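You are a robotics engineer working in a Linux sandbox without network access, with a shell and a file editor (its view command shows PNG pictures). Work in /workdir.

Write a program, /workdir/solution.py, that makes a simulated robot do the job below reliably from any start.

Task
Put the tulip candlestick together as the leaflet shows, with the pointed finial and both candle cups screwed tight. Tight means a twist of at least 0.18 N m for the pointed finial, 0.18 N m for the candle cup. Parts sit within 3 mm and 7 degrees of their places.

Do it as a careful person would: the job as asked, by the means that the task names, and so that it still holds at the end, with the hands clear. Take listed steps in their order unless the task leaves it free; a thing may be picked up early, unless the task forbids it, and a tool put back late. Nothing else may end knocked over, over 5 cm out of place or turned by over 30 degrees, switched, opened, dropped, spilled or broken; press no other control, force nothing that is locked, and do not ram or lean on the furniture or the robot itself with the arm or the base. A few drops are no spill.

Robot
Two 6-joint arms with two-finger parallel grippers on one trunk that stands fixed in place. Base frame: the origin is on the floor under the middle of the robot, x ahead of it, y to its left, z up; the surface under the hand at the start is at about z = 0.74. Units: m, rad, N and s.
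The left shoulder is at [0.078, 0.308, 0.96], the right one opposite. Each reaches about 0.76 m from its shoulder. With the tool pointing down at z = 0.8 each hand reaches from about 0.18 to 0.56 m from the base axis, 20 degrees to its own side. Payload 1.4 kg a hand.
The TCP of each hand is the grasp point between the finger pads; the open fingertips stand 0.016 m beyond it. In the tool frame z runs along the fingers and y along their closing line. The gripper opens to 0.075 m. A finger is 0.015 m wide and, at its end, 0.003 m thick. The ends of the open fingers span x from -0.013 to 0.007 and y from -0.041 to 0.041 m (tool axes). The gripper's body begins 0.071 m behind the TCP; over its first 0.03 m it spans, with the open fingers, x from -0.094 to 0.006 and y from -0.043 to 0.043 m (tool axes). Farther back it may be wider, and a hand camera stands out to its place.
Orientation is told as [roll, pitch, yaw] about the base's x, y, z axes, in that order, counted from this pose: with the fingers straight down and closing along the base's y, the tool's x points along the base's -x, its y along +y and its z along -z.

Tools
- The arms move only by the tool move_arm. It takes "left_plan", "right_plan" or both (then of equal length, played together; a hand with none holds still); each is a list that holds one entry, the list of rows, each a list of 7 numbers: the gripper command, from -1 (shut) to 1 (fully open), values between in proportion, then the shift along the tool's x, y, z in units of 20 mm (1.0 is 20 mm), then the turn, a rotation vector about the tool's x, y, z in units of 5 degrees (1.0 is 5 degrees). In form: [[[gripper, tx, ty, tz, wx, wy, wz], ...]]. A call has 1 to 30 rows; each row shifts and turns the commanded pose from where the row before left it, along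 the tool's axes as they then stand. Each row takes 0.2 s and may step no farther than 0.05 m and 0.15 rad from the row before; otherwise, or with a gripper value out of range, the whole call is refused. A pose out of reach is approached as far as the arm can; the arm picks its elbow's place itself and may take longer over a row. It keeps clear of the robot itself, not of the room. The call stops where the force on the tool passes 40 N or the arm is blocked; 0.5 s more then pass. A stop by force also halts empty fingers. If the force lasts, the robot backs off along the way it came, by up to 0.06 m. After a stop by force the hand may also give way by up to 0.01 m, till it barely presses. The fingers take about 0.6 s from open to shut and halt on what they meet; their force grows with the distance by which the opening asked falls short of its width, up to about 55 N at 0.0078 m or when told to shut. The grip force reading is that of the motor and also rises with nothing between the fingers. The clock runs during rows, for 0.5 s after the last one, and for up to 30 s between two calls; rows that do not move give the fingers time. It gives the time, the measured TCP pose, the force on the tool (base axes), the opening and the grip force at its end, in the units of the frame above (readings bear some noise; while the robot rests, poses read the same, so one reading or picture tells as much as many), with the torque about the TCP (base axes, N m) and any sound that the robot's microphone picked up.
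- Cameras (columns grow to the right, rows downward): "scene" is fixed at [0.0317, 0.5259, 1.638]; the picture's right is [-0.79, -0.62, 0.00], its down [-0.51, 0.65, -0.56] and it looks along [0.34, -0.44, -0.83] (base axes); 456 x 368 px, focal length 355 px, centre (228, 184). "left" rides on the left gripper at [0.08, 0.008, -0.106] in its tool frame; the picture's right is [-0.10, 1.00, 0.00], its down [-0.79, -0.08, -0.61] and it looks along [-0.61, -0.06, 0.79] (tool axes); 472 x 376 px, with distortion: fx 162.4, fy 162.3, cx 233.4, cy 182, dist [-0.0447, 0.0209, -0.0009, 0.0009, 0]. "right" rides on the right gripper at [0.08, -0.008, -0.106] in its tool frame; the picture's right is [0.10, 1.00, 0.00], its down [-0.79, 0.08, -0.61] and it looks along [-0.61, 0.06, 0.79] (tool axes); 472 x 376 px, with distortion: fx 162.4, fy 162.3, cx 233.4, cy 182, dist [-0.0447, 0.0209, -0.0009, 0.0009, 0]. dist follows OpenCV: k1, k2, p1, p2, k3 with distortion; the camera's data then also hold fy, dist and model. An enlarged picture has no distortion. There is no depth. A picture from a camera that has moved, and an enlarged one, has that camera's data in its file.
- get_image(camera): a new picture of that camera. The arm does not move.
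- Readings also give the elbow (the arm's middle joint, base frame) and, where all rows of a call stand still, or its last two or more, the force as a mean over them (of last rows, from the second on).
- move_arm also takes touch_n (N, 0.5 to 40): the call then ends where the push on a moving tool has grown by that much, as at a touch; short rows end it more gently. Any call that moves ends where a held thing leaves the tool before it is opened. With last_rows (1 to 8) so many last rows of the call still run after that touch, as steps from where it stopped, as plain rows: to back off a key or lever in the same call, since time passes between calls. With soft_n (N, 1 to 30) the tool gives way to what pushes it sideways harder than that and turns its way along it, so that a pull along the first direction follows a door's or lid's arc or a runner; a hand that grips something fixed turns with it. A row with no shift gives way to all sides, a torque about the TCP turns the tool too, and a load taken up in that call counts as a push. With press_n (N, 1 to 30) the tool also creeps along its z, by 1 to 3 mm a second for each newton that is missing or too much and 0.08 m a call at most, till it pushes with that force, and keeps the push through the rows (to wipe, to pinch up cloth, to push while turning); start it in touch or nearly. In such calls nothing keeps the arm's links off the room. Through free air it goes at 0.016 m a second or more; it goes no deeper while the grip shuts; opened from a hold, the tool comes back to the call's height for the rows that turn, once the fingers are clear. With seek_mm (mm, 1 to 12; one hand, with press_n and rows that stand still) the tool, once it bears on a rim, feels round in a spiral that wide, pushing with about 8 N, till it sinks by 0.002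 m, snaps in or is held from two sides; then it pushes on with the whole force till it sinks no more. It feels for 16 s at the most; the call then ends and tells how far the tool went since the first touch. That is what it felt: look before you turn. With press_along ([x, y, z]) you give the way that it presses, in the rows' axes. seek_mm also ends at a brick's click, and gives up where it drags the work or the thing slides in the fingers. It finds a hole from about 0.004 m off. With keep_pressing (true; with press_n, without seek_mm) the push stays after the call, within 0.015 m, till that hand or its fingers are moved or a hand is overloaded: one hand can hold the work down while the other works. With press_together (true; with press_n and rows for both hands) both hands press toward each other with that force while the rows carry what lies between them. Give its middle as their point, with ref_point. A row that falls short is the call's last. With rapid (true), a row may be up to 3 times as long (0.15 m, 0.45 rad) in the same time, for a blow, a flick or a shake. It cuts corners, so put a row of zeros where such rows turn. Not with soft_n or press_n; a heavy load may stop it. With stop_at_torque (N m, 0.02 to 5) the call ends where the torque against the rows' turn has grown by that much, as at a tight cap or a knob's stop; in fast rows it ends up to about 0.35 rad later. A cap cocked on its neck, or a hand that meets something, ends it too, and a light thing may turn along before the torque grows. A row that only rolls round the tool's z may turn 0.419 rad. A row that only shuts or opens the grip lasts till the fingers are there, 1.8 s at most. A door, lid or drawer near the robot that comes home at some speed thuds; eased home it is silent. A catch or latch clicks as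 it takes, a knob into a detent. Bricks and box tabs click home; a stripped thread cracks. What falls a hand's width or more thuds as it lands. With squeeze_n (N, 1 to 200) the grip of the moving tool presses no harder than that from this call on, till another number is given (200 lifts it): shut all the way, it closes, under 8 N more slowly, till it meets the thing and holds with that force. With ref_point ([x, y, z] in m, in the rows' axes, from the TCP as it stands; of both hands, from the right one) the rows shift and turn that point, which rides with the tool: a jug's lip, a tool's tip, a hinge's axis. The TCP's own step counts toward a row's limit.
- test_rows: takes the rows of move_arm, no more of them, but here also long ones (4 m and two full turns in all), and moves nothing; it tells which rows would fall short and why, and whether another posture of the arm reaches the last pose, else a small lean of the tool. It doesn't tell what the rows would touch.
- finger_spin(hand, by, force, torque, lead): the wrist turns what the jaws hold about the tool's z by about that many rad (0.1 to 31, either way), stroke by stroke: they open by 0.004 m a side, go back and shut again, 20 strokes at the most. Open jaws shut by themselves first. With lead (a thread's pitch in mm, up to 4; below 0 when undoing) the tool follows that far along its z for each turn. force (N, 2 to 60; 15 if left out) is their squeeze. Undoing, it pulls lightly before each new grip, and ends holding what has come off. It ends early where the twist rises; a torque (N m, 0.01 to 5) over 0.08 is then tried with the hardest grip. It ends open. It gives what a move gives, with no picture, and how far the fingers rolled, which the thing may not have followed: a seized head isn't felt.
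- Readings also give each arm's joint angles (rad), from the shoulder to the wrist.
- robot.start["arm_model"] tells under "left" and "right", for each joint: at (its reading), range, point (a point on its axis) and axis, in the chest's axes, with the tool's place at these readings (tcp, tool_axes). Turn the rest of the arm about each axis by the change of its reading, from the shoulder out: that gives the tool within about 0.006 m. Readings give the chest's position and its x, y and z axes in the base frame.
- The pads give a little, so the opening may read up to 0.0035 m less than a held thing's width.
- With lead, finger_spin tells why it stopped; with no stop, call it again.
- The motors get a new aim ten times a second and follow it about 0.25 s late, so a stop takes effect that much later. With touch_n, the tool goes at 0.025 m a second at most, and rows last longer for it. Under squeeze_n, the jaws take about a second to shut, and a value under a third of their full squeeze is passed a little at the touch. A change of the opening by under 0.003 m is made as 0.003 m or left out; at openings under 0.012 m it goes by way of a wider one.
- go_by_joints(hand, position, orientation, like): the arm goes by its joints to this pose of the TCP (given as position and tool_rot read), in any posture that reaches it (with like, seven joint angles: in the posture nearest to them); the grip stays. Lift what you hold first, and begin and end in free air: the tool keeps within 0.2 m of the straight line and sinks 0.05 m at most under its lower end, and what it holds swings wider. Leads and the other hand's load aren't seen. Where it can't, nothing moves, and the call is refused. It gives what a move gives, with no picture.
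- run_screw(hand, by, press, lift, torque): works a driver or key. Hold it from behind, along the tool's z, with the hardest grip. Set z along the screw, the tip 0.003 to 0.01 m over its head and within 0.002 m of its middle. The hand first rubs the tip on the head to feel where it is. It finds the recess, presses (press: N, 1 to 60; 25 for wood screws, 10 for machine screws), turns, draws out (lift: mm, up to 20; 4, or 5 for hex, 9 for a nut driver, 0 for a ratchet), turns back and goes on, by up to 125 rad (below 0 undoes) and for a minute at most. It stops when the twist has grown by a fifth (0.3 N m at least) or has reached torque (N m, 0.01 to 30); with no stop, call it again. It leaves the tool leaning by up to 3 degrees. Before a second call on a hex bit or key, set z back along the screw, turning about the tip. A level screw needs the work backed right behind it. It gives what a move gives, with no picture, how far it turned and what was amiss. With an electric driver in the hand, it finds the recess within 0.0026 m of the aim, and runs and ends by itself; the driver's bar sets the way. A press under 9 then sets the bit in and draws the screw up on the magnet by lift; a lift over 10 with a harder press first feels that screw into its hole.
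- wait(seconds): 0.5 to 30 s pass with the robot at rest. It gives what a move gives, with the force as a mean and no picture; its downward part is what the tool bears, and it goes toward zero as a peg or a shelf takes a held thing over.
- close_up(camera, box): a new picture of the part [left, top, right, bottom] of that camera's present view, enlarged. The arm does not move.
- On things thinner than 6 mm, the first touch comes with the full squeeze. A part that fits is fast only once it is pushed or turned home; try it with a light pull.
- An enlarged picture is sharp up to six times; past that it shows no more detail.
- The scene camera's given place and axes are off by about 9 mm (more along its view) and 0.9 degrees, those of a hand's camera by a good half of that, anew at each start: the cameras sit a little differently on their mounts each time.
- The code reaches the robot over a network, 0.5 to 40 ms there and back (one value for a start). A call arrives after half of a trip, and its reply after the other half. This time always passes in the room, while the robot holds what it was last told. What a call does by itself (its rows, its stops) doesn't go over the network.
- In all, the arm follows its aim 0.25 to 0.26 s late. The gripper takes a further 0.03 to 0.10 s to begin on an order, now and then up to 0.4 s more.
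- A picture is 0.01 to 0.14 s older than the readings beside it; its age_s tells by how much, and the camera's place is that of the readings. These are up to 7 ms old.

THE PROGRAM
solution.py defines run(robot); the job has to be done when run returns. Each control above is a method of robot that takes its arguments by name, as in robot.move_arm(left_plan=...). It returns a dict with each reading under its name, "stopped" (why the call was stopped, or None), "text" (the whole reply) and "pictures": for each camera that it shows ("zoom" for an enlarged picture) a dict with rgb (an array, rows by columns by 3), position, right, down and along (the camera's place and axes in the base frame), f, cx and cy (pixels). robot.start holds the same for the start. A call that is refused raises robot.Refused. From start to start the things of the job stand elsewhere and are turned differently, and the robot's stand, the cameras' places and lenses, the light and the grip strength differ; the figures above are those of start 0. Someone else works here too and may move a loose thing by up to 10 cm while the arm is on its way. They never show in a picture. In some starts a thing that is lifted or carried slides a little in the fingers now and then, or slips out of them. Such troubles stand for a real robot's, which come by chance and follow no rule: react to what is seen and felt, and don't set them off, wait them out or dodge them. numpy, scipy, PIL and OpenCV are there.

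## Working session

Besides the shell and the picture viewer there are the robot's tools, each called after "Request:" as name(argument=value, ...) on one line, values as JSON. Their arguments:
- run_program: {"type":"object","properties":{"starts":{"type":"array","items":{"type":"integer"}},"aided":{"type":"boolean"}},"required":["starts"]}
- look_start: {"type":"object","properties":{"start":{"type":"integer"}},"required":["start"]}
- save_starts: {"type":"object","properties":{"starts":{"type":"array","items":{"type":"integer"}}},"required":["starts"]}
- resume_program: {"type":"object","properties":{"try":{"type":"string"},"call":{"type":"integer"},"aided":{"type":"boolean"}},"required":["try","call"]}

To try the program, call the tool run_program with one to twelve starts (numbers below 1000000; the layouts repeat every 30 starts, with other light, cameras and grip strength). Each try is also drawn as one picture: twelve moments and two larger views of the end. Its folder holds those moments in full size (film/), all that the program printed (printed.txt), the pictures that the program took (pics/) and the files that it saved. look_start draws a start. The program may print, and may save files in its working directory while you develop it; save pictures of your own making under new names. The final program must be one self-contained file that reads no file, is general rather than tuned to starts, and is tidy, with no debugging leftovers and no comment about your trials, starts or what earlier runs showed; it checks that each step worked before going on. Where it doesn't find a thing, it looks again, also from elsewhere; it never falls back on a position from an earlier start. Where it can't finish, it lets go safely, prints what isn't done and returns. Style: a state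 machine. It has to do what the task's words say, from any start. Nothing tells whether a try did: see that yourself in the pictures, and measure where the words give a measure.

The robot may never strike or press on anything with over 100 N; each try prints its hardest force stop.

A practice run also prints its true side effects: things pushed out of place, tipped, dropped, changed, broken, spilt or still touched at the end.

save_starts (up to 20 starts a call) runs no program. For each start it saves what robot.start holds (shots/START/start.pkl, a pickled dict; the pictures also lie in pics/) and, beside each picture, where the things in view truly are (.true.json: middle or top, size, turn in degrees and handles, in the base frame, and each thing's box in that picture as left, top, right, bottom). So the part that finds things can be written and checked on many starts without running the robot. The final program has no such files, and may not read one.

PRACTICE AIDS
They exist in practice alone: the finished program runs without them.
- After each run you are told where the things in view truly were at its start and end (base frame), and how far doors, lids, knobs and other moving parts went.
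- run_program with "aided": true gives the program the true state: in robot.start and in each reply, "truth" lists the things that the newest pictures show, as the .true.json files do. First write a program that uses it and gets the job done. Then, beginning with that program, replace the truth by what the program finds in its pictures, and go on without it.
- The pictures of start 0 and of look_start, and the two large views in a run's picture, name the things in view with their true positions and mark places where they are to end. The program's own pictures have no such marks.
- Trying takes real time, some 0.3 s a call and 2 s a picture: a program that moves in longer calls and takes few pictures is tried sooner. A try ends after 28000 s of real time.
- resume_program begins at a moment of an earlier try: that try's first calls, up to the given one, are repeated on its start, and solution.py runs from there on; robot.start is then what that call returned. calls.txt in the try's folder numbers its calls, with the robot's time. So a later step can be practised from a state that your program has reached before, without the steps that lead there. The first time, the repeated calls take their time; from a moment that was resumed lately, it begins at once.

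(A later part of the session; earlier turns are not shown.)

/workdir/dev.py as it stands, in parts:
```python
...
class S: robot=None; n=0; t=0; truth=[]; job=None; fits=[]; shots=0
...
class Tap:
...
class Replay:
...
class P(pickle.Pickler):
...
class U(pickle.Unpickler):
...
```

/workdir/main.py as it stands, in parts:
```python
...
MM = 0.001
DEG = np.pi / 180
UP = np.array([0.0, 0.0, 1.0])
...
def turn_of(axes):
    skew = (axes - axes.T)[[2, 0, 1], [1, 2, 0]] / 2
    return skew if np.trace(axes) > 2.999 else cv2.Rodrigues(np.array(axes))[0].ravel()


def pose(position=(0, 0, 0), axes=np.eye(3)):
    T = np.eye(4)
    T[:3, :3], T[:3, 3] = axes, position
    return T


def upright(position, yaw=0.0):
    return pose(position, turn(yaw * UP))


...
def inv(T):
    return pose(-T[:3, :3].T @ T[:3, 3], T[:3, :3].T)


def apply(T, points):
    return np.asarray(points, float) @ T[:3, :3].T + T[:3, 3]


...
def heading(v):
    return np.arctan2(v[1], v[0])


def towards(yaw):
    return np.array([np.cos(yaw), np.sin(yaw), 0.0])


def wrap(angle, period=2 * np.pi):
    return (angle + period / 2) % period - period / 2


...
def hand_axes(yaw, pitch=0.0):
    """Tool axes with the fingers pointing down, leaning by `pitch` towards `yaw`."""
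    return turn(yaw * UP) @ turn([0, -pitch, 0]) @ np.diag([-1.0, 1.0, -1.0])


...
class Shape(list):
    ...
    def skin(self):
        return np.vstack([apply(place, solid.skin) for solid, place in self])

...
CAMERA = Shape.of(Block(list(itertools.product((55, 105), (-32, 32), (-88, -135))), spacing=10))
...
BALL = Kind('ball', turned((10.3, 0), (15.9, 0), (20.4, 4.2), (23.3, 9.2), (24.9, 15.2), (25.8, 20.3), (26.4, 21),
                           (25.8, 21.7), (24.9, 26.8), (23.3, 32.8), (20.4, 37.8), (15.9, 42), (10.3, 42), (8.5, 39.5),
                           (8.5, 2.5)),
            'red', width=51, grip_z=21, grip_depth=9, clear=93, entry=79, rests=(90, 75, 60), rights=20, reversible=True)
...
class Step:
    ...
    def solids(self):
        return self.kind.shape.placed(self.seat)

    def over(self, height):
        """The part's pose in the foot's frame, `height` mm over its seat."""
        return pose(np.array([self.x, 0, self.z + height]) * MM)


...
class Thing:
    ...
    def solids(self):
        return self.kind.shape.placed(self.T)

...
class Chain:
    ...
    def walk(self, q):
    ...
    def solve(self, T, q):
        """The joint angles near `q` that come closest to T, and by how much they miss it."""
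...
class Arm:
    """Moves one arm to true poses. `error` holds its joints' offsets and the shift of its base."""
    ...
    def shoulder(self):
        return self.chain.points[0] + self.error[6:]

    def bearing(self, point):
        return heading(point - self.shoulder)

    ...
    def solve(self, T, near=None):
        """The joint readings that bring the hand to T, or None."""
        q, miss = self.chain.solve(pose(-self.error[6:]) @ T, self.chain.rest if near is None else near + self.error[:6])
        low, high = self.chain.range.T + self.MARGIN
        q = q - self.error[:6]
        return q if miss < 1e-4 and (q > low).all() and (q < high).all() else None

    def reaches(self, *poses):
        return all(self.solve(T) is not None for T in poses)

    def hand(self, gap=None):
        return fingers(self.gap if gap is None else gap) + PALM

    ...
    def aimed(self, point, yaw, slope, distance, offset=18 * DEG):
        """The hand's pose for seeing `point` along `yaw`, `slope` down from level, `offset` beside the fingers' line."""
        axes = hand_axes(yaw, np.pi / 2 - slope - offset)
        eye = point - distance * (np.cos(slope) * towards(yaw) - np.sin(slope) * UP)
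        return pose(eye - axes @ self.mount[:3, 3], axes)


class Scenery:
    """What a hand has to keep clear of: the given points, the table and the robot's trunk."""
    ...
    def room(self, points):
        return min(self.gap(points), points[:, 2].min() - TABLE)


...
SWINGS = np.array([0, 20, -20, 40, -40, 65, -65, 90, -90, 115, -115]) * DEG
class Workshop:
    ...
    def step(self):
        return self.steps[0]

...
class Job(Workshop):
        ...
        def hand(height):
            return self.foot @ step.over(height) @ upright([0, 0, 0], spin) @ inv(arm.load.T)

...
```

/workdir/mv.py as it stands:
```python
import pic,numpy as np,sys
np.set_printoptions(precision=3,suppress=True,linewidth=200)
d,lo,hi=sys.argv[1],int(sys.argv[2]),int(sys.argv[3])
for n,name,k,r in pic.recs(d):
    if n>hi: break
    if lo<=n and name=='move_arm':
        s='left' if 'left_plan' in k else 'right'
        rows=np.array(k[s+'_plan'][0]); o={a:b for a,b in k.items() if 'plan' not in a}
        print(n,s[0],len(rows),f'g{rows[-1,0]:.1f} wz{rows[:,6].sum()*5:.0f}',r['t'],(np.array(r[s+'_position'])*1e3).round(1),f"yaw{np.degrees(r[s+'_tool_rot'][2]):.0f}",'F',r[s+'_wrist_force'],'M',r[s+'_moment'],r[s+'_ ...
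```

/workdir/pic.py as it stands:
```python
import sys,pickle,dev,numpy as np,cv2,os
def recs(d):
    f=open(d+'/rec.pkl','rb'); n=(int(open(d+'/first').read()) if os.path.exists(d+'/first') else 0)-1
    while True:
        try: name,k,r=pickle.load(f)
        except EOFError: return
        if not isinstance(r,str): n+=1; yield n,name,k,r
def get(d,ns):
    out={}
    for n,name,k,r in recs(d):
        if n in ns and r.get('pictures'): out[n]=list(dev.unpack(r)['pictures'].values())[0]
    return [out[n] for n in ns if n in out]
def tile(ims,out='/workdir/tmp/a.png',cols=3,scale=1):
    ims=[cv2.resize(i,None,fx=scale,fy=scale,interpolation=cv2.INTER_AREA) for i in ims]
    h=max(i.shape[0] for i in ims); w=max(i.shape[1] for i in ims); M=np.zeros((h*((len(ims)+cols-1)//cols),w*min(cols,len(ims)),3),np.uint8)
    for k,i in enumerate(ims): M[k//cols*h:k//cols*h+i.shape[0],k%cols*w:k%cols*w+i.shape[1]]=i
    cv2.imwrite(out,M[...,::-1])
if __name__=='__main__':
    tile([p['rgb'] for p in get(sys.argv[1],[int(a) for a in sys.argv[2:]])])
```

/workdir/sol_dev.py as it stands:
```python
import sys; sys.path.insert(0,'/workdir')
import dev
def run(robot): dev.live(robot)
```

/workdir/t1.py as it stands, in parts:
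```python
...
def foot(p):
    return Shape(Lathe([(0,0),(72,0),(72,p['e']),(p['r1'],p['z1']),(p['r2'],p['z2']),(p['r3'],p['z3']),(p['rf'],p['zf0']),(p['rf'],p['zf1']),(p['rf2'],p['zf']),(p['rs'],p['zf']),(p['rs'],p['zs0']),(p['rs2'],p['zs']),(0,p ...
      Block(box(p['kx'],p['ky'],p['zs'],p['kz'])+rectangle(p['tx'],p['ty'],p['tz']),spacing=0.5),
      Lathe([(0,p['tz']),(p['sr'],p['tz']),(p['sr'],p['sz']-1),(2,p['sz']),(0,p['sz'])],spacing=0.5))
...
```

```bash
cd /workdir; python3 mv.py runs/026_start0 540 545 | cut -c1-220; grep -e roll -e "== screw" -e "== step_done" -e "  meas" runs/026_start0/log.txt | awk '/== screw/{p=1} /step_done/{p=0} p' | sed -E 's/ +/ /g; s/lean.*true/ true/; s/ tilt.*//' | awk '{ if ($3=="roll") printf "%s:%s%s:%s ", $4, substr($5,1,1), $6, $7*1000; else print "\n" $0}' | grep -v '^$' | cut -c1-250
```

```text
540 l 1 g-1.0 wz0 486.6 [451.2 480.3 766.1] yaw28 F [-0.4, -1.1, -0.7] M [-0.02, 0.0, 0.0] 0.0569 16.0 {'squeeze_n': 20}  
541 l 5 g-1.0 wz-0 489.7 [448.5 477.3 797.2] yaw27 F [1.0, 0.9, -1.0] M [0.02, 0.0, 0.0] 0.0284 0.1 {} stopped in row 5 (left hand): the held thing left  
542 l 1 g-1.0 wz0 490.4 [447.8 478.3 796.9] yaw28 F [-0.6, -1.0, 0.8] M [-0.03, -0.01, 0.01] 0.0176 0.0 {'squeeze_n': 20}  
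543 l 5 g-1.0 wz-0 492.0 [445.3 476.5 827.4] yaw28 F [-1.4, -0.5, -0.3] M [0.03, -0.04, 0.02] 0.0 0.1 {}  
544 r 4 g1.0 wz4 493.3 [ 271.1 -149.2  984.6] yaw56 F [1.2, 1.0, 0.4] M [0.0, 0.01, -0.04] 0.0749 0.1 {}  
545 l 20 g-1.0 wz74 497.9 [346.6 -62.1 921.2] yaw-48 F [-0.8, 0.6, 0.1] M [-0.02, 0.01, 0.01] 0.0 0.1 {}  
[435 336s] == screw finial real 614
[447 349s] meas [-0.1 -0.1 6.1]  true[0. 0. 6.]
17:T0.04:29.2 17:T0.03:28.8 17:T0.07:29.2 
[467 379s] meas [-0.3 -0.6 4.6]  true[0. 0. 4.]
17:T0.07:28.8 17:T0.05:28.8 17:T0.06:28.8 
[483 408s] meas [-0.4 -0.6 2.8]  true[0. 0. 3.]
17:T0.03:28.8 17:T0.05:28.8 17:T0.05:28.8 
[501 439s] meas [-0.4 -0.6 1.1]  true[0. 0. 1.]
23:T0.08:28.4 23:F-0.13:28.8 
[513 459s] meas [-0.4 -0.4 0.4]  true[ 0. 0. -0.]
1:T0.25:28.8 1:T0.25:28.8 1:T0.46:28.8 1:T-0.31:28.8 
[716 646s] == screw candle cup real 1144
[728 663s] meas [ 0.2 -0.1 3.8]  true[1.1 0.5 4. ]
17:T0.02:29.5 17:T0.03:30.2 17:T0.02:30.2 
[749 696s] meas [ 0.2 -0.2 2.3]  true[ 0.1 -0.5 2. ]
17:T0.05:29.5 17:T0.11:29.9 23:T0.06:30.2 
[765 725s] meas [ 0.1 -0.2 0.7]  true[-0.4 -0.4 1. ]
23:T0.06:30.2 23:F-0.07:29.5 
[777 744s] meas [ 0.2 -0.2 -0.1]  true[-0.4 -0.4 -0. ]
1:T0.21:30.2 1:T0.33:30.2 1:T0.28:30.2 1:T0.22:30.2 1:T0.21:30.2 1:T0.12:29.9 1:T0.07:29.5 1:T0.14:29.5 1:T-0.08:29.5 23:F-0.06:29.5 
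[799 764s] meas [ 0.2 -0.2 -0.1]  true[-0.4 -0.4 -0. ]
1:T0.2:30.2 1:T0.27:30.2 1:T0.29:30.2 1:T0.19:30.2 1:T0.15:29.9 1:T0.15:29.9 1:T0.11:29.5 1:T0.2:29.5 1:T-0.03:29.5 
[816 776s] meas [ 0.2 -0.1 -0. ]  true[-0.4 -0.4 -0. ]
23:F-0.07:29.5 
[825 784s] meas [ 0.1 -0.2 -0. ]  true[-0.4 -0.4 -0. ]
1:T0.19:30.2 1:T0.28:30.2 1:T0.28:30.2 1:T0.21:30.2 1:T0.17:29.9 1:T0.12:29.9 1:T0.03:29.5 1:T0.13:29.5 1:T-0.11:29.5 23:F-0.07:29.5 
[847 804s] meas [ 0.2 -0.2 -0.1]  true[-0.4 -0.4 -0. ]
1:T0.2:30.2 1:T0.23:30.2 1:T0.24:30.2 1:T0.2:30.2 1:T0.09:29.9 1:T0.11:29.9 1:T0.05:29.5 1:T0.14:29.5 1:T-0.1:29.5 23:F-0.02:29.5 
[869 824s] meas [ 0.1 -0.2 -0. ]  true[-0.4 -0.4 -0. ]
1:T0.2:30.2 1:T0.31:30.2 1:T0.26:30.2 1:T0.25:30.2 1:T0.2:29.9 1:T0.14:29.9 1:T0.08:29.5 1:T0.16:29.5 1:T-0.1:29.5 
[886 837s] meas [ 0.2 -0.1 -0. ]  true[-0.4 -0.4 -0. ]
23:F-0.08:29.5 
[895 846s] meas [ 0.2 -0.2 -0.1]  true[-0.4 -0.4 -0. ]
1:T0.18:30.2 1:T0.3:30.2 1:T0.31:30.2 1:T0.23:30.2 1:T0.17:29.9 1:T0.11:29.9 1:T0.05:29.5 1:T0.17:29.5 1:T-0.09:29.5 
[925 872s] meas [ 0.1 0.1 -0.2]  true[-0.4 -0.4 -0. ]
[929 872s] meas [ 0.1 0.1 -0.1]  true[-0.4 -0.4 -0. ]
[929 872s] == screw candle cup real 1624
[940 888s] meas [ 0.1 -0.2 -0.1]  true[-0.4 -0.4 -0. ]
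23:F-0.06:29.5 
[951 898s] meas [ 0.2 -0.2 -0. ]  true[-0.4 -0.4 -0. ]
1:T0.21:30.2 1:T0.35:30.2 1:T-0.15:30.2 
[1006 945s] == screw candle cup real 1735
[1017 957s] meas [-0.5 0.2 3.8]  true[ 0.4 -0.6 4. ]
17:T0.1:30.2 17:T0.04:30.2 17:T0.01:29.5 
[1035 986s] meas [-0.5 0.1 2.1]  true[ 0.4 -0.6 2. ]
17:T0.07:29.9 17:T0.07:30.2 23:T0.0:30.2 
[1051 1015s] meas [-0.5 0.2 0.3]  true[ 0.4 -0.6 1. ]
23:T0.04:29.5 23:F-0.07:30.2 
[1063 1033s] meas [-0.7 0.3 -0.1]  true[ 0.4 -0.6 -0. ]
1:T0.19:30.2 1:T0.16:29.9 1:T0.1:29.9 1:T0.1:29.5 1:T0.17:29.5 1:T0.27:29.2 1:T0.32:29.2 1:T0.32:29.2 1:T-0.15:29.2 23:F-0.04:29.5 
[1085 1053s] meas [-0.6 0.3 -0.1]  true[-0.6 -0.6 -0. ]
1:T0.15:29.9 1:T0.13:29.9 1:T0.08:29.5 1:T0.12:29.5 1:T0.23:29.5 1:T0.25:29.5 1:T0.29:29.5 1:T0.4:29.5 1:T-0.09:29.2 
```

```bash
cd /workdir; grep -e roll -e "== screw" -e "== step_done" -e "  meas" runs/026_start8/log.txt | awk '/== screw/{p=1} /step_done/{p=0} p' | sed -E 's/ +/ /g; s/lean.*true/ true/; s/ tilt.*//' | awk '{ if ($3=="roll") printf "%s:%s%s:%s ", $4, substr($5,1,1), $6, $7*1000; else print "\n" $0}' | grep -v '^$' | cut -c1-250;  grep -e "==" -e " foot " -e spot -e took runs/026_start8/log.txt | grep -v exam | head -24 | cut -c1-150
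```

```text
[482 399s] == screw finial real 693
[492 409s] meas [-0.3 0.3 6.6]  true[0. 0. 6.]
17:T0.07:29 17:T0.03:28.7 17:T0.06:29 
[513 442s] meas [-0.1 -0.1 4.8]  true[0. 0. 4.]
17:T0.06:29 17:T0.03:29 17:T0.04:29 
[529 470s] meas [-0.1 -0.1 3. ]  true[0. 0. 3.]
17:T0.03:29 17:T0.07:29 17:T0.08:29 
[545 499s] meas [-0.1 -0.1 1.4]  true[0. 0. 1.]
17:T0.03:29 23:F-0.03:28.7 
[558 520s] meas [-0.1 0. 0.6]  true[ 0. 0. -0.]
1:T0.17:28.7 1:T0.24:28.7 1:T0.18:28.7 1:T0.23:28.7 1:T0.22:28.7 1:T0.28:28.7 1:T0.33:28.7 1:T0.36:28.7 1:T-0.09:28.7 
[713 655s] == screw candle cup real 1147
[725 672s] meas [-0. 0.6 3.9]  true[0.1 0.1 4. ]
17:T0.07:29.6 17:T0.05:29.9 17:T0.05:30.2 
[743 701s] meas [-0.3 0.6 2.2]  true[0.1 0.1 2. ]
17:T0.05:29.6 17:T0.05:29.9 23:T0.02:30.2 
[759 731s] meas [-0.5 0.4 0.5]  true[0.1 0.1 1. ]
23:T0.0:29.6 23:F-0.02:29.9 
[772 752s] meas [ 0. 0.8 -0.2]  true[ 0.7 0.6 -0. ]
1:T0.3:29.6 1:T0.39:29.6 1:T0.02:29.6 
[828 799s] == screw candle cup real 1438
[840 813s] meas [0. 0.6 4. ]  true[-0.7 0.4 4. ]
17:T0.07:29.6 17:T0.06:30.2 17:T0.06:30.2 
[858 842s] meas [-0. 0.6 2.2]  true[-0.7 0.4 2. ]
17:T0.07:29.6 17:T0.06:29.9 23:T0.07:30.2 
[874 872s] meas [-0. 0.5 0.5]  true[0.7 0.8 1. ]
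23:T0.05:30.2 23:F-0.07:29.6 
[886 891s] meas [ 0.1 0.3 -0. ]  true[-0.7 -0.6 -0. ]
1:T0.24:30.2 1:T0.19:30.2 1:T0.18:29.9 1:T0.08:29.9 1:T0.03:29.6 1:T0.13:29.6 1:T0.24:29.3 1:T0.3:29.3 1:T-0.07:29.3 23:F-0.11:29.6 
[908 912s] meas [ 0.1 0.4 -0. ]  true[ 0.3 0.4 -0. ]
1:T0.16:30.2 1:T0.24:30.2 1:T0.17:30.2 1:T0.13:29.9 1:T0.08:29.9 1:T0.07:29.6 1:T0.18:29.3 1:T0.26:29.3 1:T-0.12:29.3 
[925 925s] meas [-0. 0.2 -0.1]  true[-0.7 0.4 -0. ]
23:F-0.07:29.6 
[934 933s] meas [ 0.1 0.3 -0. ]  true[-0.7 -0.6 -0. ]
1:T0.14:30.2 1:T0.28:30.2 1:T0.16:30.2 1:T0.15:29.9 1:T0.14:29.9 1:T0.05:29.6 1:T0.12:29.6 1:T0.18:29.3 1:T-0.12:29.3 23:F-0.1:29.6 
[956 953s] meas [ 0.1 0.3 -0. ]  true[ 0.3 0.4 -0. ]
1:T0.28:30.2 1:T0.19:30.2 1:T0.18:30.2 1:T0.15:29.9 1:T0.1:29.9 1:T0.1:29.3 1:T0.21:29.3 1:T0.36:29.3 1:T-0.08:29.3 
[0 0s] == prepare ball real 0
[8 4s] == find_foot ball real 11
[12 7s] == measure_foot ball real 17
[49 36s] foot [579.9  27.4 740. ] err[10.9 -3.6  0.3] yaw-0.6
[49 36s] == find_parts ball real 68
[87 51s] == move_foot ball real 105
[89 54s] spot [355.   0. 740.]
[106 70s] took foot gap 15.7 miss [-0.1 -0.3  0. ] pitch 30 load [ 0.1 -0.   4. ] lean 30
[112 82s] == measure_foot ball real 163
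[153 112s] foot [345.2  20.7 740. ] err[ 9.2 -1.3  0.3] yaw-1.9
[153 112s] == find_parts ball real 210
[153 112s] == move_foot ball real 210
[156 119s] spot [355.   0. 740.]
[172 133s] took foot gap 15.7 miss [-0.7 -0.3  0.3] pitch 30 load [0.7 0.  3.7] lean 30
[178 143s] == measure_foot ball real 247
[220 174s] foot [347.1   7.9 740. ] err[ 9.1 -1.1  0.3] yaw0.2
[220 174s] == find_parts ball real 302
[220 174s] == move_foot ball real 302
[220 174s] == next_step ball real 302
[220 174s] == fetch ball real 302
[237 192s] took ball gap 51.0 miss [ 1.4 -0.2  1.1] pitch 12 load [-1.4  0.   7.9] lean 12
[238 194s] == place ball real 322
[238 194s] == put_down ball real 322
[254 214s] == recover ball real 349
```

```bash
cd /workdir; python3 mv.py runs/026_start8 956 992 | grep " l " | cut -c1-200; python3 - <<'P'
import pic
for n,name,k,r in pic.recs('runs/026_start8'):
    if n in (177,989) and not isinstance(r,str): print(r['text'][:1500]); print()
    if n>990: break
P
grep watch runs/026_start8/log.txt runs/026_start0/log.txt | cut -d' ' -f3- | cut -c1-90
cat > tmp/dbg.py <<'P'
import sys; sys.path.insert(0,'/workdir')
from dev import *
import dev
def load(d,n):
    S.robot=Tap(Replay(d),None,False); f=sorted(glob.glob(f'{d}/st/{n:04d}_*'),key=os.path.getmtime)[0]; return U(open(f,'rb')).load()
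P
python3 - <<'P'
import sys; sys.path.insert(0,'/workdir/tmp')
from dbg import *
j=load('/workdir/runs/026_start8',238); arm=j.worker; held=arm.load.T; kind=BALL
seat=j.foot@j.step.seat
ahead = wrap(arm.bearing(seat[:3, 3]) + np.pi / 2 - heading((seat @ inv(held))[:3, 1]))
scenery, bulk = Scenery(j.solids().skin()), (arm.hand(kind.width * MM + 15 * MM) + CAMERA).skin()
for spin in ahead+SWINGS:
    way = [j.foot @ j.step.over(height) @ upright([0, 0, 0], spin) @ inv(held) for height in (-5, kind.clear + 25)]
    print(round(np.degrees(spin-ahead)),[round(scenery.room(apply(T, bulk[bulk[:, 2] < -20 * MM]))*1e3,1) for T in way],[arm.reaches(T) for T in way])
P
```

```text
989 l 6 g0.3 wz-7 987.2 [213.3 145.1 986.5] yaw-43 F [0.0, -1.3, 1.3] M [-0.04, -0.01, -0.01] 0.0496 0.0 {}  
t: 141.1
left_position: [0.3409, 0.019, 0.8123]
left_tool_rot: [-0.03, -0.41, -0.972]
left_wrist_force: [0.5, 0.3, -1.0]
left_mean force: [0.2, -0.15, -0.13]
left_moment: [0.02, 0.02, 0.0]
left_finger_gap: 0.0374
left_grasp_force: 0.0
left_joint angles: [0.759, 0.464, 0.0, 1.962, 0.319, 1.457, -0.195]
left_elbow: [0.1599, 0.2048, 1.1961]
left hand out of reach, approached as far as the arm can: row 1 (row 1: the arm can't take that pose from this posture; short by 0.0 m and 0.07 rad)
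right_position: [0.3062, -0.2974, 0.9998]
right_tool_rot: [-0.004, -0.326, -0.002]
right_wrist_force: [0.7, 0.1, 0.2]
right_mean force: [0.76, 0.52, 0.56]
right_moment: [-0.01, 0.02, -0.01]
right_finger_gap: 0.0751
right_grasp_force: 0.1
right_joint angles: [0.014, -0.23, 0.0, 1.944, 1.101, 1.58, 0.016]
right_elbow: [0.0199, -0.301, 1.217]
left joints allow a turn about the tool's z of: [1.92, -2.269]
chest position: [-0.0001, 0.0001, 0.96]
chest axes: [[1.0, 0.0, 0.0], [0.0, 1.0, 0.0], [0.0, 0.0, 1.0]]

t: 987.2
left_position: [0.2133, 0.1451, 0.9865]
left_tool_rot: [0.0, -0.836, -0.754]
left_wrist_force: [0.0, -1.3, 1.3]
left_moment: [-0.04, -0.01, -0.01]
left_finger_gap: 0.0496
left_grasp_force: 0.0
left_joint angles: [0.819, -0.852, 0.0, 2.478, 0.681, 1.62, 0.044]
left_elbow: [-0.062, 0.43, 1.134]
left hand out of reach, approached as far as the arm can: row 5 (row 5: the arm would meet the robot's body; short by 0.021 m and 0.035 rad)
right_position: [0.4515, -0.3235, 0.8183]
right_tool_rot: [-0.005, -0.176, -0.059]
right_wrist_force: [-0.4, -0.4, -1.7]
right_moment: [-0.01, -0.05, 0.0]
right_finger_gap: 0.0171
right_grasp_force: 13.6
right_joint angles: [-0.058, 0.6, 0.0, 1.686, 0.681, 1.578, 0.002]
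right_elbow: [0.2288, -0.31, 1.1781]
left joints allow a turn about the tool's z of: [2.269, -2.269]
chest position: [-0.0001, 0.0001, 0.96]
chest axes: [[1.0, 0.0, 0.0], [0.0, 1.0, 0.0], [0.0, 0.0, 1.0]]

watch right [-132.8 -255.7  118.8] q [ 30. -32. 139.  29.  66. -22.]
watch left [-142.5  251.3  117.2] q [ 26. -36. 143.  33.  64. -23.]
watch right [-119.4 -231.8  108.1] q [ 34. -26. 142.  18.  68. -20.]
watch right [-120.8 -232.8  104.7] q [ 34. -25. 142.  18.  68. -20.]
watch right [ -58.4 -254.5  103.9] q [ 23. -13. 132.  27.  52. -42.]
watch right [-118.7 -230.7  105.9] q [ 34. -25. 138.  21.  68. -20.]
watch right [-129.9 -252.6  119.3] q [ 30. -32. 139.  27.  66. -22.]
watch right [-184.  -138.1   98.2] q [ 39. -30. 142.  19.  92.   1.]
watch right [-144.1 -220.3  105.6] q [ 59. -17. 132.  16.  92.   2.]
watch left [-96.7 236.8 112.1] q [  2. -33. 137.  51.  46. -54.]
watch right [ -92.9 -270.9  117. ] q [ 43. -21. 132.  24.  69. -19.]
watch left [-149.2  177.6   94.4] q [ 52.  -7. 129.  12.  91.   1.]
watch left [-183.1  218.   116. ] q [ 53. -20. 135.  18.  92.   2.]
  self.watch(self.watcher, (self.foot @ step.over(kind.entry))[:3, 3], busy)
File "/workdir/main.py", line 1147, in watch
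  self.watch(self.watcher, (self.foot @ step.over(kind.entry))[:3, 3], busy)
File "/workdir/main.py", line 1147, in watch
watch right [-117.7 -231.5  105.6] q [ 37. -22. 142.   9.  71. -15.]
watch right [-129.2 -257.6  118.5] q [ 33. -30. 139.  21.  69. -18.]
watch left [-148.8  248.7  119.9] q [ 21. -36. 141.  31.  64. -23.]
watch right [-117.6 -232.7  105.2] q [ 36. -22. 142.   9.  71. -15.]
watch right [-126.7 -255.   117.2] q [ 33. -30. 142.  16.  68. -18.]
watch right [-119.2 -234.8  103. ] q [ 37. -24. 139.  13.  70. -16.]
watch right [-126.1 -255.   118.9] q [ 33. -29. 139.  19.  68. -18.]
watch right [-144.  -212.7  107.3] q [ 24. -41. 144.  26.  67. -19.]
watch right [ -58.4 -282.8  117.3] q [ 20. -15. 128.  31.  51. -44.]
watch left [-148.6  247.2  118.8] q [ 22. -36. 142.  30.  64. -22.]
watch right [-146.3 -214.5  107.3] q [ 23. -41. 144.  27.  67. -19.]
watch right [-153.4 -213.8  104.3] q [ 57.  -9. 128.   7.  92.   4.]
watch left [-126.7  257.2  119.1] q [-10. -25. 131.  53.  44. -60.]
watch right [-112.3 -293.1  128.9] q [ 40. -18. 129.  19.  69. -18.]
watch right [-127.9 -259.2  118.2] q [ 33. -30. 139.  21.  68. -19.]
watch left [-151.6  245.2  118.6] q [ 23. -37. 142.  30.  66. -21.]
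watch right [-106.5 -272.   114.7] q [ 42. -13. 129.  13.  71. -16.]
watch left [-141.   182.4   95.9] q [ 54. -12. 133.  10.  92.   4.]
watch left [-111.   261.5  115.7] q [ 37. -22. 135.  20.  69. -17.]
watch left [-154.   168.3   94. ] q [ 19. -36. 140.  28.  69. -17.]
watch left [-143.6  183.2   91.8] q [ 53. -13. 128.  16.  92.   4.]
watch left [-154.7  168.9   95.5] q [ 19. -36. 140.  29.  70. -16.]
watch left [-140.2  179.9   97.7] q [ 53. -13. 126.  16.  92.   4.]
watch left [-146.2  241.8  118.1] q [ 24. -35. 142.  27.  65. -20.]
watch right [-222.5 -150.9  152.6] q [ 65. -19. 126.  31. 111.  26.]
0 [np.float64(5.6), 80.0] [True, True]
20 [np.float64(5.6), 80.0] [True, True]
-20 [np.float64(5.6), 80.0] [True, True]
40 [np.float64(5.6), 80.0] [True, True]
-40 [np.float64(5.6), 80.0] [True, True]
65 [np.float64(5.6), 80.0] [True, True]
-65 [np.float64(4.7), 80.0] [True, True]
90 [np.float64(5.6), 80.0] [True, True]
-90 [np.float64(3.5), 80.0] [True, True]
115 [np.float64(5.6), 80.0] [True, True]
-115 [np.float64(2.3), 80.0] [True, True]
```

```bash
cd /workdir; grep -l test_rows runs/*/calls.txt runs/*/solution.py *.py 2>/dev/null; cat > solution.py <<'P'
import sys; sys.path.insert(0,'/workdir')
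from main import *
import pickle,time
def run(robot):
    arm=Arm(robot,'left'); rng=np.random.default_rng(0); out=[]; t0=time.time()
    while len(out)<260 and time.time()-t0<400:
        if len(out)%2:
            p=np.array([rng.uniform(.28,.4),rng.uniform(-.1,.12),rng.uniform(.8,.95)])
            T=arm.aimed(p,arm.bearing(p)+rng.uniform(-30,30)*DEG,rng.uniform(22,48)*DEG,rng.uniform(.25,.38))
        else:
            b=rng.uniform(-80,30)*DEG
            T=pose(arm.shoulder*[1,1,0]+rng.uniform(.12,.26)*towards(b)+rng.uniform(.76,1.0)*UP,hand_axes(b+rng.uniform(-110,110)*DEG,rng.uniform(-30,45)*DEG))
        q=arm.solve(T)
        if q is None or np.linalg.norm((T@arm.mount)[:2,3]-arm.shoulder[:2])>0.19: continue
        step=inv(arm.command)@T
        r=robot.test_rows(left_plan=[[[1,*(step[:3,3]/0.02).tolist(),*(turn_of(step[:3,:3])/(5*DEG)).tolist()]]])
        if len(out)<3: print({k:v for k,v in r.items() if k!='pictures'})
        out.append((T,q,r['text']))
    pickle.dump((out,arm.mount,arm.shoulder,arm.chain),open('probe.pkl','wb')); print(len(out),time.time()-t0)
P
```

```text
runs/005_start0/calls.txt
runs/005_start0/solution.py
```

Request:
run_program(starts=[8], aided=true)

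```text
start 8: the program ran to its end; ended at 10 s after 260 calls; force stops 0; side effects: none; picture: runs/027_start8/film.png
truly, at the start (base frame, m): candlestick foot middle [0.569, 0.031, 0.8], turned -62.0 degrees; red glass ball middle [0.361, 0.449, 0.767], turned -93.0 degrees; brass collar middle [0.357, 0.37, 0.758], turned -93.0 degrees; candlestick arm middle [0.466, 0.266, 0.764], turned -3.0 degrees; drip dish middle [0.551, 0.438, 0.754], turned -93.0 degrees; short candle middle [0.477, -0.213, 0.778], turned -102.0 degrees; tulip shade middle [0.58, -0.234, 0.792], turned -102.0 degrees; drip dish middle [0.576, 0.353, 0.754], turned -93.0 degrees; short candle middle [0.455, -0.322, 0.778], turned -102.0 degrees; tulip shade middle [0.558, -0.343, 0.792], turned -102.0 degrees; pointed finial middle [0.442, 0.365, 0.768], turned -93.0 degrees; candle cup middle [0.389, -0.195, 0.766], turned -102.0 degrees; candle cup middle [0.367, -0.304, 0.766], turned -102.0 degrees; left candlestick tray middle [0.471, 0.354, 0.747], turned -93.0 degrees; yellow t-shirt middle [0.501, -0.559, 0.773], its own corners (two of the hem, then the upper outer ends) [[0.437, -0.554, 0.741], [0.475, -0.564, 0.741], [0.526, -0.652, 0.741], [0.451, -0.48, 0.741]], the middle of its top edge [0.598, -0.575, 0.741], 22% lying open; right candlestick tray middle [0.486, -0.272, 0.747], turned -102.0 degrees
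truly, at the end (base frame, m): candlestick foot middle [0.569, 0.031, 0.8], turned -62.0 degrees; red glass ball middle [0.361, 0.449, 0.767], turned -93.0 degrees; brass collar middle [0.357, 0.37, 0.758], turned -93.0 degrees; candlestick arm middle [0.466, 0.266, 0.764], turned -3.0 degrees; drip dish middle [0.551, 0.438, 0.754], turned -93.0 degrees; short candle middle [0.477, -0.213, 0.778], turned -102.0 degrees; tulip shade middle [0.58, -0.234, 0.792], turned -102.0 degrees; drip dish middle [0.576, 0.353, 0.754], turned -93.0 degrees; short candle middle [0.455, -0.322, 0.778], turned -102.0 degrees; tulip shade middle [0.558, -0.343, 0.792], turned -102.0 degrees; pointed finial middle [0.442, 0.365, 0.768], turned -93.0 degrees; candle cup middle [0.389, -0.195, 0.766], turned -102.0 degrees; candle cup middle [0.367, -0.304, 0.766], turned -102.0 degrees; left candlestick tray middle [0.471, 0.354, 0.747], turned -93.0 degrees; yellow t-shirt middle [0.501, -0.559, 0.773], its own corners (two of the hem, then the upper outer ends) [[0.437, -0.554, 0.741], [0.475, -0.564, 0.741], [0.526, -0.652, 0.741], [0.451, -0.48, 0.741]], the middle of its top edge [0.598, -0.575, 0.741], 22% lying open; right candlestick tray middle [0.486, -0.272, 0.747], turned -102.0 degrees
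8], 'size': [0.144, 0.144, 0.12], 'yaw': -62.0, 'tilt': 0, 'foot_top_z': [0.74, 0.86]}, {'name': 'red glass ball', 'centre': [0.361, 0.449, 0.767], 'size': [0.052, 0.049, 0.042], 'yaw': -93.0, 'tilt': 0, 'foot_top_z': [0.746, 0.788]}, {'name': 'brass collar', 'centre': [0.357, 0.37, 0.758], 'size': [0.032, 0.03, 0.024], 'yaw': -93.0, 'tilt': 0, 'foot_top_z': [0.746, 0.77]}, {'name': 'candlestick arm', 'centre': [0.466, 0.266, 0.764], 'size': [0.194, 0.028, 0.036], 'yaw': -3.0, 'tilt': 0, 'foot_top_z': [0.746, 0.782]}, {'name': 'drip dish', 'centre': [0.551, 0.438, 0.754], 'size': [0.058, 0.058, 0.016], 'yaw': -93.0, 'tilt': 0, 'foot_top_z': [0.746, 0.762]}, {'name': 'short candle', 'centre': [0.477, -0.213, 0.778], 'size': [0.018, 0.018, 0.064], 'yaw': -102.0, 'tilt': 0, 'foot_top_z': [0.746, 0.81]}, {'name': 'tulip shade', 'centre': [0.58, -0.234, 0.792], 'size': [0.06, 0.057, 0.092], 'yaw': -102.0, 'tilt': 0, 'foot_top_z': [0.746, 0.838]}, {'name': 'drip dish', 'centre': [0.576, 0.353, 0.754], 'size': [0.058, 0.058, 0.016], 'yaw': -93.0, 'tilt': 0, 'foot_top_z': [0.746, 0.762]}, {'name': 'short candle', 'centre': [0.455, -0.322, 0.778], 'size': [0.018, 0.018, 0.064], 'yaw': -102.0, 'tilt': 0, 'foot_top_z': [0.746, 0.81]}, {'name': 'tulip shade', 'centre': [0.558, -0.343, 0.792], 'size': [0.06, 0.057, 0.092], 'yaw': -102.0, 'tilt': 0, 'foot_top_z': [0.746, 0.838]}, {'name': 'pointed finial', 'centre': [0.442, 0.365, 0.768], 'size': [0.03, 0.03, 0.044], 'yaw': -93.0, 'tilt': 0, 'foot_top_z': [0.746, 0.79]}, {'name': 'candle cup', 'centre': [0.389, -0.195, 0.766], 'size': [0.041, 0.041, 0.04], 'yaw': -102.0, 'tilt': 0, 'foot_top_z': [0.746, 0.786]}, {'name': 'candle cup', 'centre': [0.367, -0.304, 0.766], 'size': [0.041, 0.041, 0.04], 'yaw': -102.0, 'tilt': 0, 'foot_top_z':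 [0.746, 0.786]}, {'name': 'left candlestick tray', 'centre': [0.471, 0.354, 0.747], 'size': [0.28, 0.35, 0.014], 'yaw': -93.0, 'tilt': 0, 'foot_top_z': [0.74, 0.754]}, {'name': 'yellow t-shirt', 'centre': [0.501, -0.559, 0.773], 'corners': [[0.528, -0.665, 0.748], [0.623, -0.561, 0.742], [0.428, -0.454, 0.747], [0.397, -0.545, 0.741]], 'top_z': 0.857, 'own_corners': [[0.437, -0.554, 0.741], [0.475, -0.564, 0.741], [0.526, -0.652, 0.741], [0.451, -0.48, 0.741]], 'lies_open': 0.22, 'neck': [0.598, -0.575, 0.741]}, {'name': 'right candlestick tray', 'centre': [0.486, -0.272, 0.747], 'size': [0.28, 0.35, 0.014], 'yaw': -102.0, 'tilt': 0, 'foot_top_z': [0.74, 0.754]}]}
260 37.180795669555664
```

```bash
cd /workdir; cp sol_dev.py solution.py; python3 - <<'P'
from main import *
import pickle,collections,re
out,mount,sh,chain=pickle.load(open('runs/027_start8/probe.pkl','rb'))
print(collections.Counter(re.sub(r'[-\d.]+','#',t)[:260] for _,_,t in out).most_common(8))
rows=[]
for T,q,t in out:
    c=(T@mount)[:3,3]; _,_,P=chain.walk(q)
    seg=P[2]-P[1]; s=np.clip((c-P[1])@seg/(seg@seg),0,1)
    rows.append(('body' in t,np.linalg.norm(c-P[1]),np.linalg.norm(c-P[1]-s*seg),*c,*T[:3,3],*np.degrees(q)))
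rows=np.array(rows,float); np.set_printoptions(precision=3,suppress=True,linewidth=200)
print(sh,chain.points); print(rows[rows[:,0]>0][:40]); ok=rows[rows[:,0]==0]; print('ok'); print(ok[np.argsort(ok[:,1])][:8])
P
```

```text
[('every row is in reach', 207), ("left hand would fall short: row # (row #: the arm would meet the robot's body; short by # m and # rad; no clear posture reaches the last pose from here)", 26), ("left hand would fall short: row # (row #: the arm would meet the robot's body; short by # m and # rad; another posture of the arm reaches the last pose)", 14), ("left hand would fall short: row # (row #: the arm would meet the robot's body; short by # m and # rad; no clear posture reaches the last pose from here; it does with the tool turned by [#, #, #] rad about the base axes)", 13)]
[0.06  0.3   0.919] [[0.06  0.3   0.919]
 [0.078 0.308 0.96 ]
 [0.103 0.319 1.223]
 [0.332 0.423 1.202]
 [0.368 0.44  1.129]
 [0.332 0.424 1.093]]
[[  1.      0.058   0.058   0.137   0.313   0.965   0.252   0.372   0.935 -15.133 -44.801 148.43   37.2    99.528  11.483]
 [  1.      0.036   0.036   0.044   0.259   0.981   0.154   0.187   0.969  78.552 -61.831 145.159  60.524 123.734  37.241]
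 [  1.      0.09    0.09    0.161   0.294   0.971   0.13    0.187   0.899  52.634 -39.329 148.044  57.785  74.557 -47.965]
 [  1.      0.029   0.002   0.053   0.301   0.973   0.182   0.298   0.942   4.916 -69.527 149.262  60.783  94.369   5.282]
 [  1.      0.143   0.143   0.181   0.205   0.939   0.208   0.251   0.818  -8.101  -1.359 150.769  37.372  78.811  58.479]
 [  1.      0.067   0.067   0.059   0.219   0.982   0.178   0.167   0.956  66.889 -47.439 143.503  52.19  118.973  38.057]
 [  1.      0.088   0.088   0.075   0.195   0.978   0.16    0.097   0.955  73.273 -39.479 143.348  36.555 108.068  20.565]
 [  1.      0.155   0.155   0.194   0.197   0.942   0.203   0.297   0.855  -1.886 -24.395 151.434  52.315 102.085  86.923]
 [  1.      0.061   0.061   0.116   0.345   0.936   0.21    0.32    0.847  -6.264 -20.804 151.804  38.835  86.952 -16.511]
 [  1.      0.022   0.022   0.098   0.307   0.951   0.222   0.264   0.932   8.718 -64.357 154.556  45.059  84.978  -5.05 ]
 [  1.      0.142   0.142   0.21    0.253   0.939   0.112   0.18    0.888  45.766 -31.126 148.237  65.447  59.557 -95.046]
 [  1.      0.045   0.044   0.101   0.283   0.993   0.12    0.158   0.954  60.152 -53.554 143.945  55.155  79.753 -14.538]
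 [  1.      0.111   0.11    0.1     0.181   0.93    0.087   0.167   0.799  93.475  26.461 133.007  48.543  98.244 -15.095]
 [  1.      0.069   0.069   0.059   0.231   0.913   0.114   0.136   0.838  72.872 -22.776 155.758  28.782  95.353  15.813]
 [  1.      0.098   0.098   0.112   0.204   0.934   0.131   0.198   0.803  25.843  19.64  142.15   43.523  75.69   27.58 ]
 [  1.      0.087   0.087   0.099   0.203   0.978   0.191   0.11    0.956  62.544 -39.874 143.825  34.432 103.876  15.105]
 [  1.      0.099   0.099   0.03    0.197   0.993   0.135   0.158   0.923  67.241 -32.207 139.877  58.568 106.093  48.54 ]
 [  1.      0.104   0.104   0.067   0.176   0.956   0.181   0.111   0.941  74.908 -37.467 146.253  35.766 122.814  37.277]
 [  1.      0.091   0.091   0.11    0.235   0.894   0.142   0.2     0.77   45.961  20.41  143.568  32.123  88.079   6.608]
 [  1.      0.063   0.062   0.052   0.233   0.997   0.117   0.143   0.924  71.861 -32.518 140.086  54.08   97.177  20.642]
 [  1.      0.164   0.164   0.104   0.409   0.832   0.182   0.31    0.791 -33.524 -25.149 172.199  27.333  55.133 -80.246]
 [  1.      0.077   0.077   0.14    0.284   0.925   0.108   0.164   0.879  55.505 -48.436 157.814  47.002  67.149 -41.609]
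 [  1.      0.096   0.096   0.115   0.26    0.882   0.193   0.349   0.822 -11.387 -36.675 166.595  29.838 106.857  38.183]
 [  1.      0.098   0.084   0.089   0.192   0.994   0.094   0.155   0.867  74.831  10.159 128.104  62.309  88.893   2.934]
 [  1.      0.111   0.111   0.062   0.171   0.963   0.171   0.242   0.938  65.975 -32.72  140.726  83.009 131.19  106.462]
 [  1.      0.153   0.153   0.193   0.234   0.878   0.214   0.126   0.805  46.871  -0.356 148.643  14.396  80.987 -26.68 ]
 [  1.      0.218   0.218   0.224   0.214   0.818   0.185   0.089   0.797  41.717   0.86  158.835  -3.637  52.182 -54.095]
 [  1.      0.055   0.053   0.106   0.3     1.008   0.22    0.251   0.962  15.668 -47.051 139.887  54.543  87.751  -3.51 ]
 [  1.      0.085   0.085   0.13    0.227   0.964   0.091   0.14    0.872  81.73  -19.403 144.631  46.509  85.688 -27.365]
 [  1.      0.06    0.06    0.132   0.28    0.981   0.231   0.199   0.944  28.004 -43.46  144.583  42.356  85.241  -6.394]
 [  1.      0.121   0.121   0.16    0.356   0.887   0.156   0.225   0.868  -6.566 -36.79  159.247  62.72   45.59  -97.384]
 [  1.      0.113   0.112   0.184   0.328   0.967   0.19    0.365   0.84  -52.936   4.743 141.884  49.439  76.881  38.23 ]
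 [  1.      0.111   0.111   0.099   0.185   0.941   0.162   0.211   0.827  20.939  -9.404 152.319  41.154  85.278  49.129]
 [  1.      0.148   0.148   0.082   0.174   0.866   0.17    0.243   0.795  35.33  -21.902 166.472  30.611 110.136  76.24 ]
 [  1.      0.103   0.099   0.113   0.19    0.974   0.128   0.135   0.855  67.755   8.366 128.815  54.123  89.996  -0.001]
 [  1.      0.056   0.056   0.071   0.246   0.918   0.182   0.174   0.91   64.561 -63.623 161.211  38.573 115.876  24.439]
 [  1.      0.142   0.139   0.164   0.206   1.025   0.102   0.162   0.916  88.403 -20.886 136.498  65.635  91.503 -50.314]
 [  1.      0.148   0.148   0.213   0.276   0.925   0.203   0.326   0.803 -42.764  -3.588 158.493  30.687  76.728  66.888]
 [  1.      0.088   0.088   0.146   0.262   0.919   0.158   0.192   0.807  55.164   1.999 147.552  34.968  91.565 -19.088]
 [  1.      0.081   0.081   0.138   0.237   0.952   0.168   0.185   0.834  48.628   6.048 137.058  47.044  90.732  -4.104]]
ok
[[  0.      0.062   0.057   0.055   0.347   1.004   0.178   0.343   0.957 -32.113 -55.231 141.448  65.293  74.236 -26.594]
 [  0.      0.071   0.067   0.097   0.335   1.016   0.169   0.229   0.983  13.242 -57.215 137.61   67.744  66.55  -32.635]
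 [  0.      0.083   0.083   0.141   0.292   0.907   0.196   0.32    0.79  -16.952   9.412 147.167  32.67   87.203  16.656]
 [  0.      0.083   0.083   0.149   0.256   0.966   0.204   0.373   0.934  -3.229 -42.616 144.951  58.471 124.912  58.688]
 [  0.      0.083   0.083   0.111   0.372   1.004   0.232   0.321   0.983 -28.035 -49.219 138.651  57.436  59.156 -38.154]
 [  0.      0.084   0.084   0.159   0.277   0.956   0.202   0.206   0.853  37.195  -7.308 141.42   44.002  89.437 -16.56 ]
 [  0.      0.084   0.077   0.095   0.283   1.041   0.18    0.184   1.021  42.056 -54.538 132.266  58.122  87.286  -2.795]
 [  0.      0.085   0.085   0.145   0.249   0.976   0.131   0.135   0.91   62.808 -31.287 143.313  47.865  78.306 -28.97 ]]
```

```bash
cd /workdir; python3 - <<'P'
from main import *
import pickle,collections,re
out,mount,sh,chain=pickle.load(open('runs/027_start8/probe.pkl','rb'))
np.set_printoptions(precision=3,suppress=True,linewidth=200)
y=np.array(['body' in t for _,_,t in out]); Ts=np.array([o[0] for o in out]); Q=np.degrees([o[1] for o in out])
rng=np.random.default_rng(0)
def score(p):
    # tool points: camera, tcp, wrist ; body: capsule from a to b
    pts=np.array([[p[0],0,p[1]],[0,0,0],[p[2],0,p[3]]]); W=np.einsum('nij,kj->nki',Ts[:,:3,:3],pts)+Ts[:,None,:3,3]
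    a,b=np.array([p[4],p[5],p[6]]),np.array([p[4],0,p[6]]); s=np.clip((W-a)@(b-a)/((b-a)@(b-a)),0,1)
    d=np.linalg.norm(W-a-s[...,None]*(b-a),axis=2)-np.array([p[7],p[8],p[9]])
    return np.minimum(d.min(1),(p[10]*1000-Q[:,2])/300)
from scipy.optimize import minimize
p0=np.array([.08,-.106,-.04,-.1,.05,.3,.93,.09,.05,.09,.152])
f=lambda p:np.logaddexp(0,np.where(y,1,-1)*score(p)/0.006).sum()+((p-p0)**2).sum()/0.03**2
p=minimize(f,p0,method='Powell').x; s=score(p); print(p); print('bad missed',np.sort(s[y])[-8:]); print('ok refused',np.sort(s[~y])[:16])
c=(Ts@mount)[:,:3,3]
for dx,dz in ((0.05,0.93),(0.06,0.92),(0.04,0.95)):
  d=np.linalg.norm(np.c_[c[:,0]-dx,np.maximum(0,c[:,1]-0.3),c[:,2]-dz],axis=1)
  for r,e in ((0.1,148),(0.11,148),(0.12,148),(0.11,150)): rej=(d<r)|(Q[:,2]>e); print(dx,dz,r,e,'missed',(y&~rej).sum(),'refused',(~y&rej).sum())
P
```

```text
[ 0.059 -0.104 -0.017 -0.09   0.067  0.299  0.919  0.093  0.033  0.096  0.154]
bad missed [0.01  0.012 0.012 0.013 0.016 0.019 0.019 0.041]
ok refused [-0.025 -0.017 -0.016 -0.008 -0.006 -0.005 -0.002 -0.002 -0.001 -0.     0.     0.001  0.001  0.003  0.004  0.005]
0.05 0.93 0.1 148 missed 3 refused 30
0.05 0.93 0.11 148 missed 3 refused 42
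0.05 0.93 0.12 148 missed 3 refused 48
0.05 0.93 0.11 150 missed 7 refused 39
0.06 0.92 0.1 148 missed 5 refused 30
0.06 0.92 0.11 148 missed 2 refused 41
0.06 0.92 0.12 148 missed 2 refused 48
0.06 0.92 0.11 150 missed 6 refused 38
0.04 0.95 0.1 148 missed 5 refused 34
0.04 0.95 0.11 148 missed 4 refused 44
0.04 0.95 0.12 148 missed 3 refused 57
0.04 0.95 0.11 150 missed 8 refused 41
```

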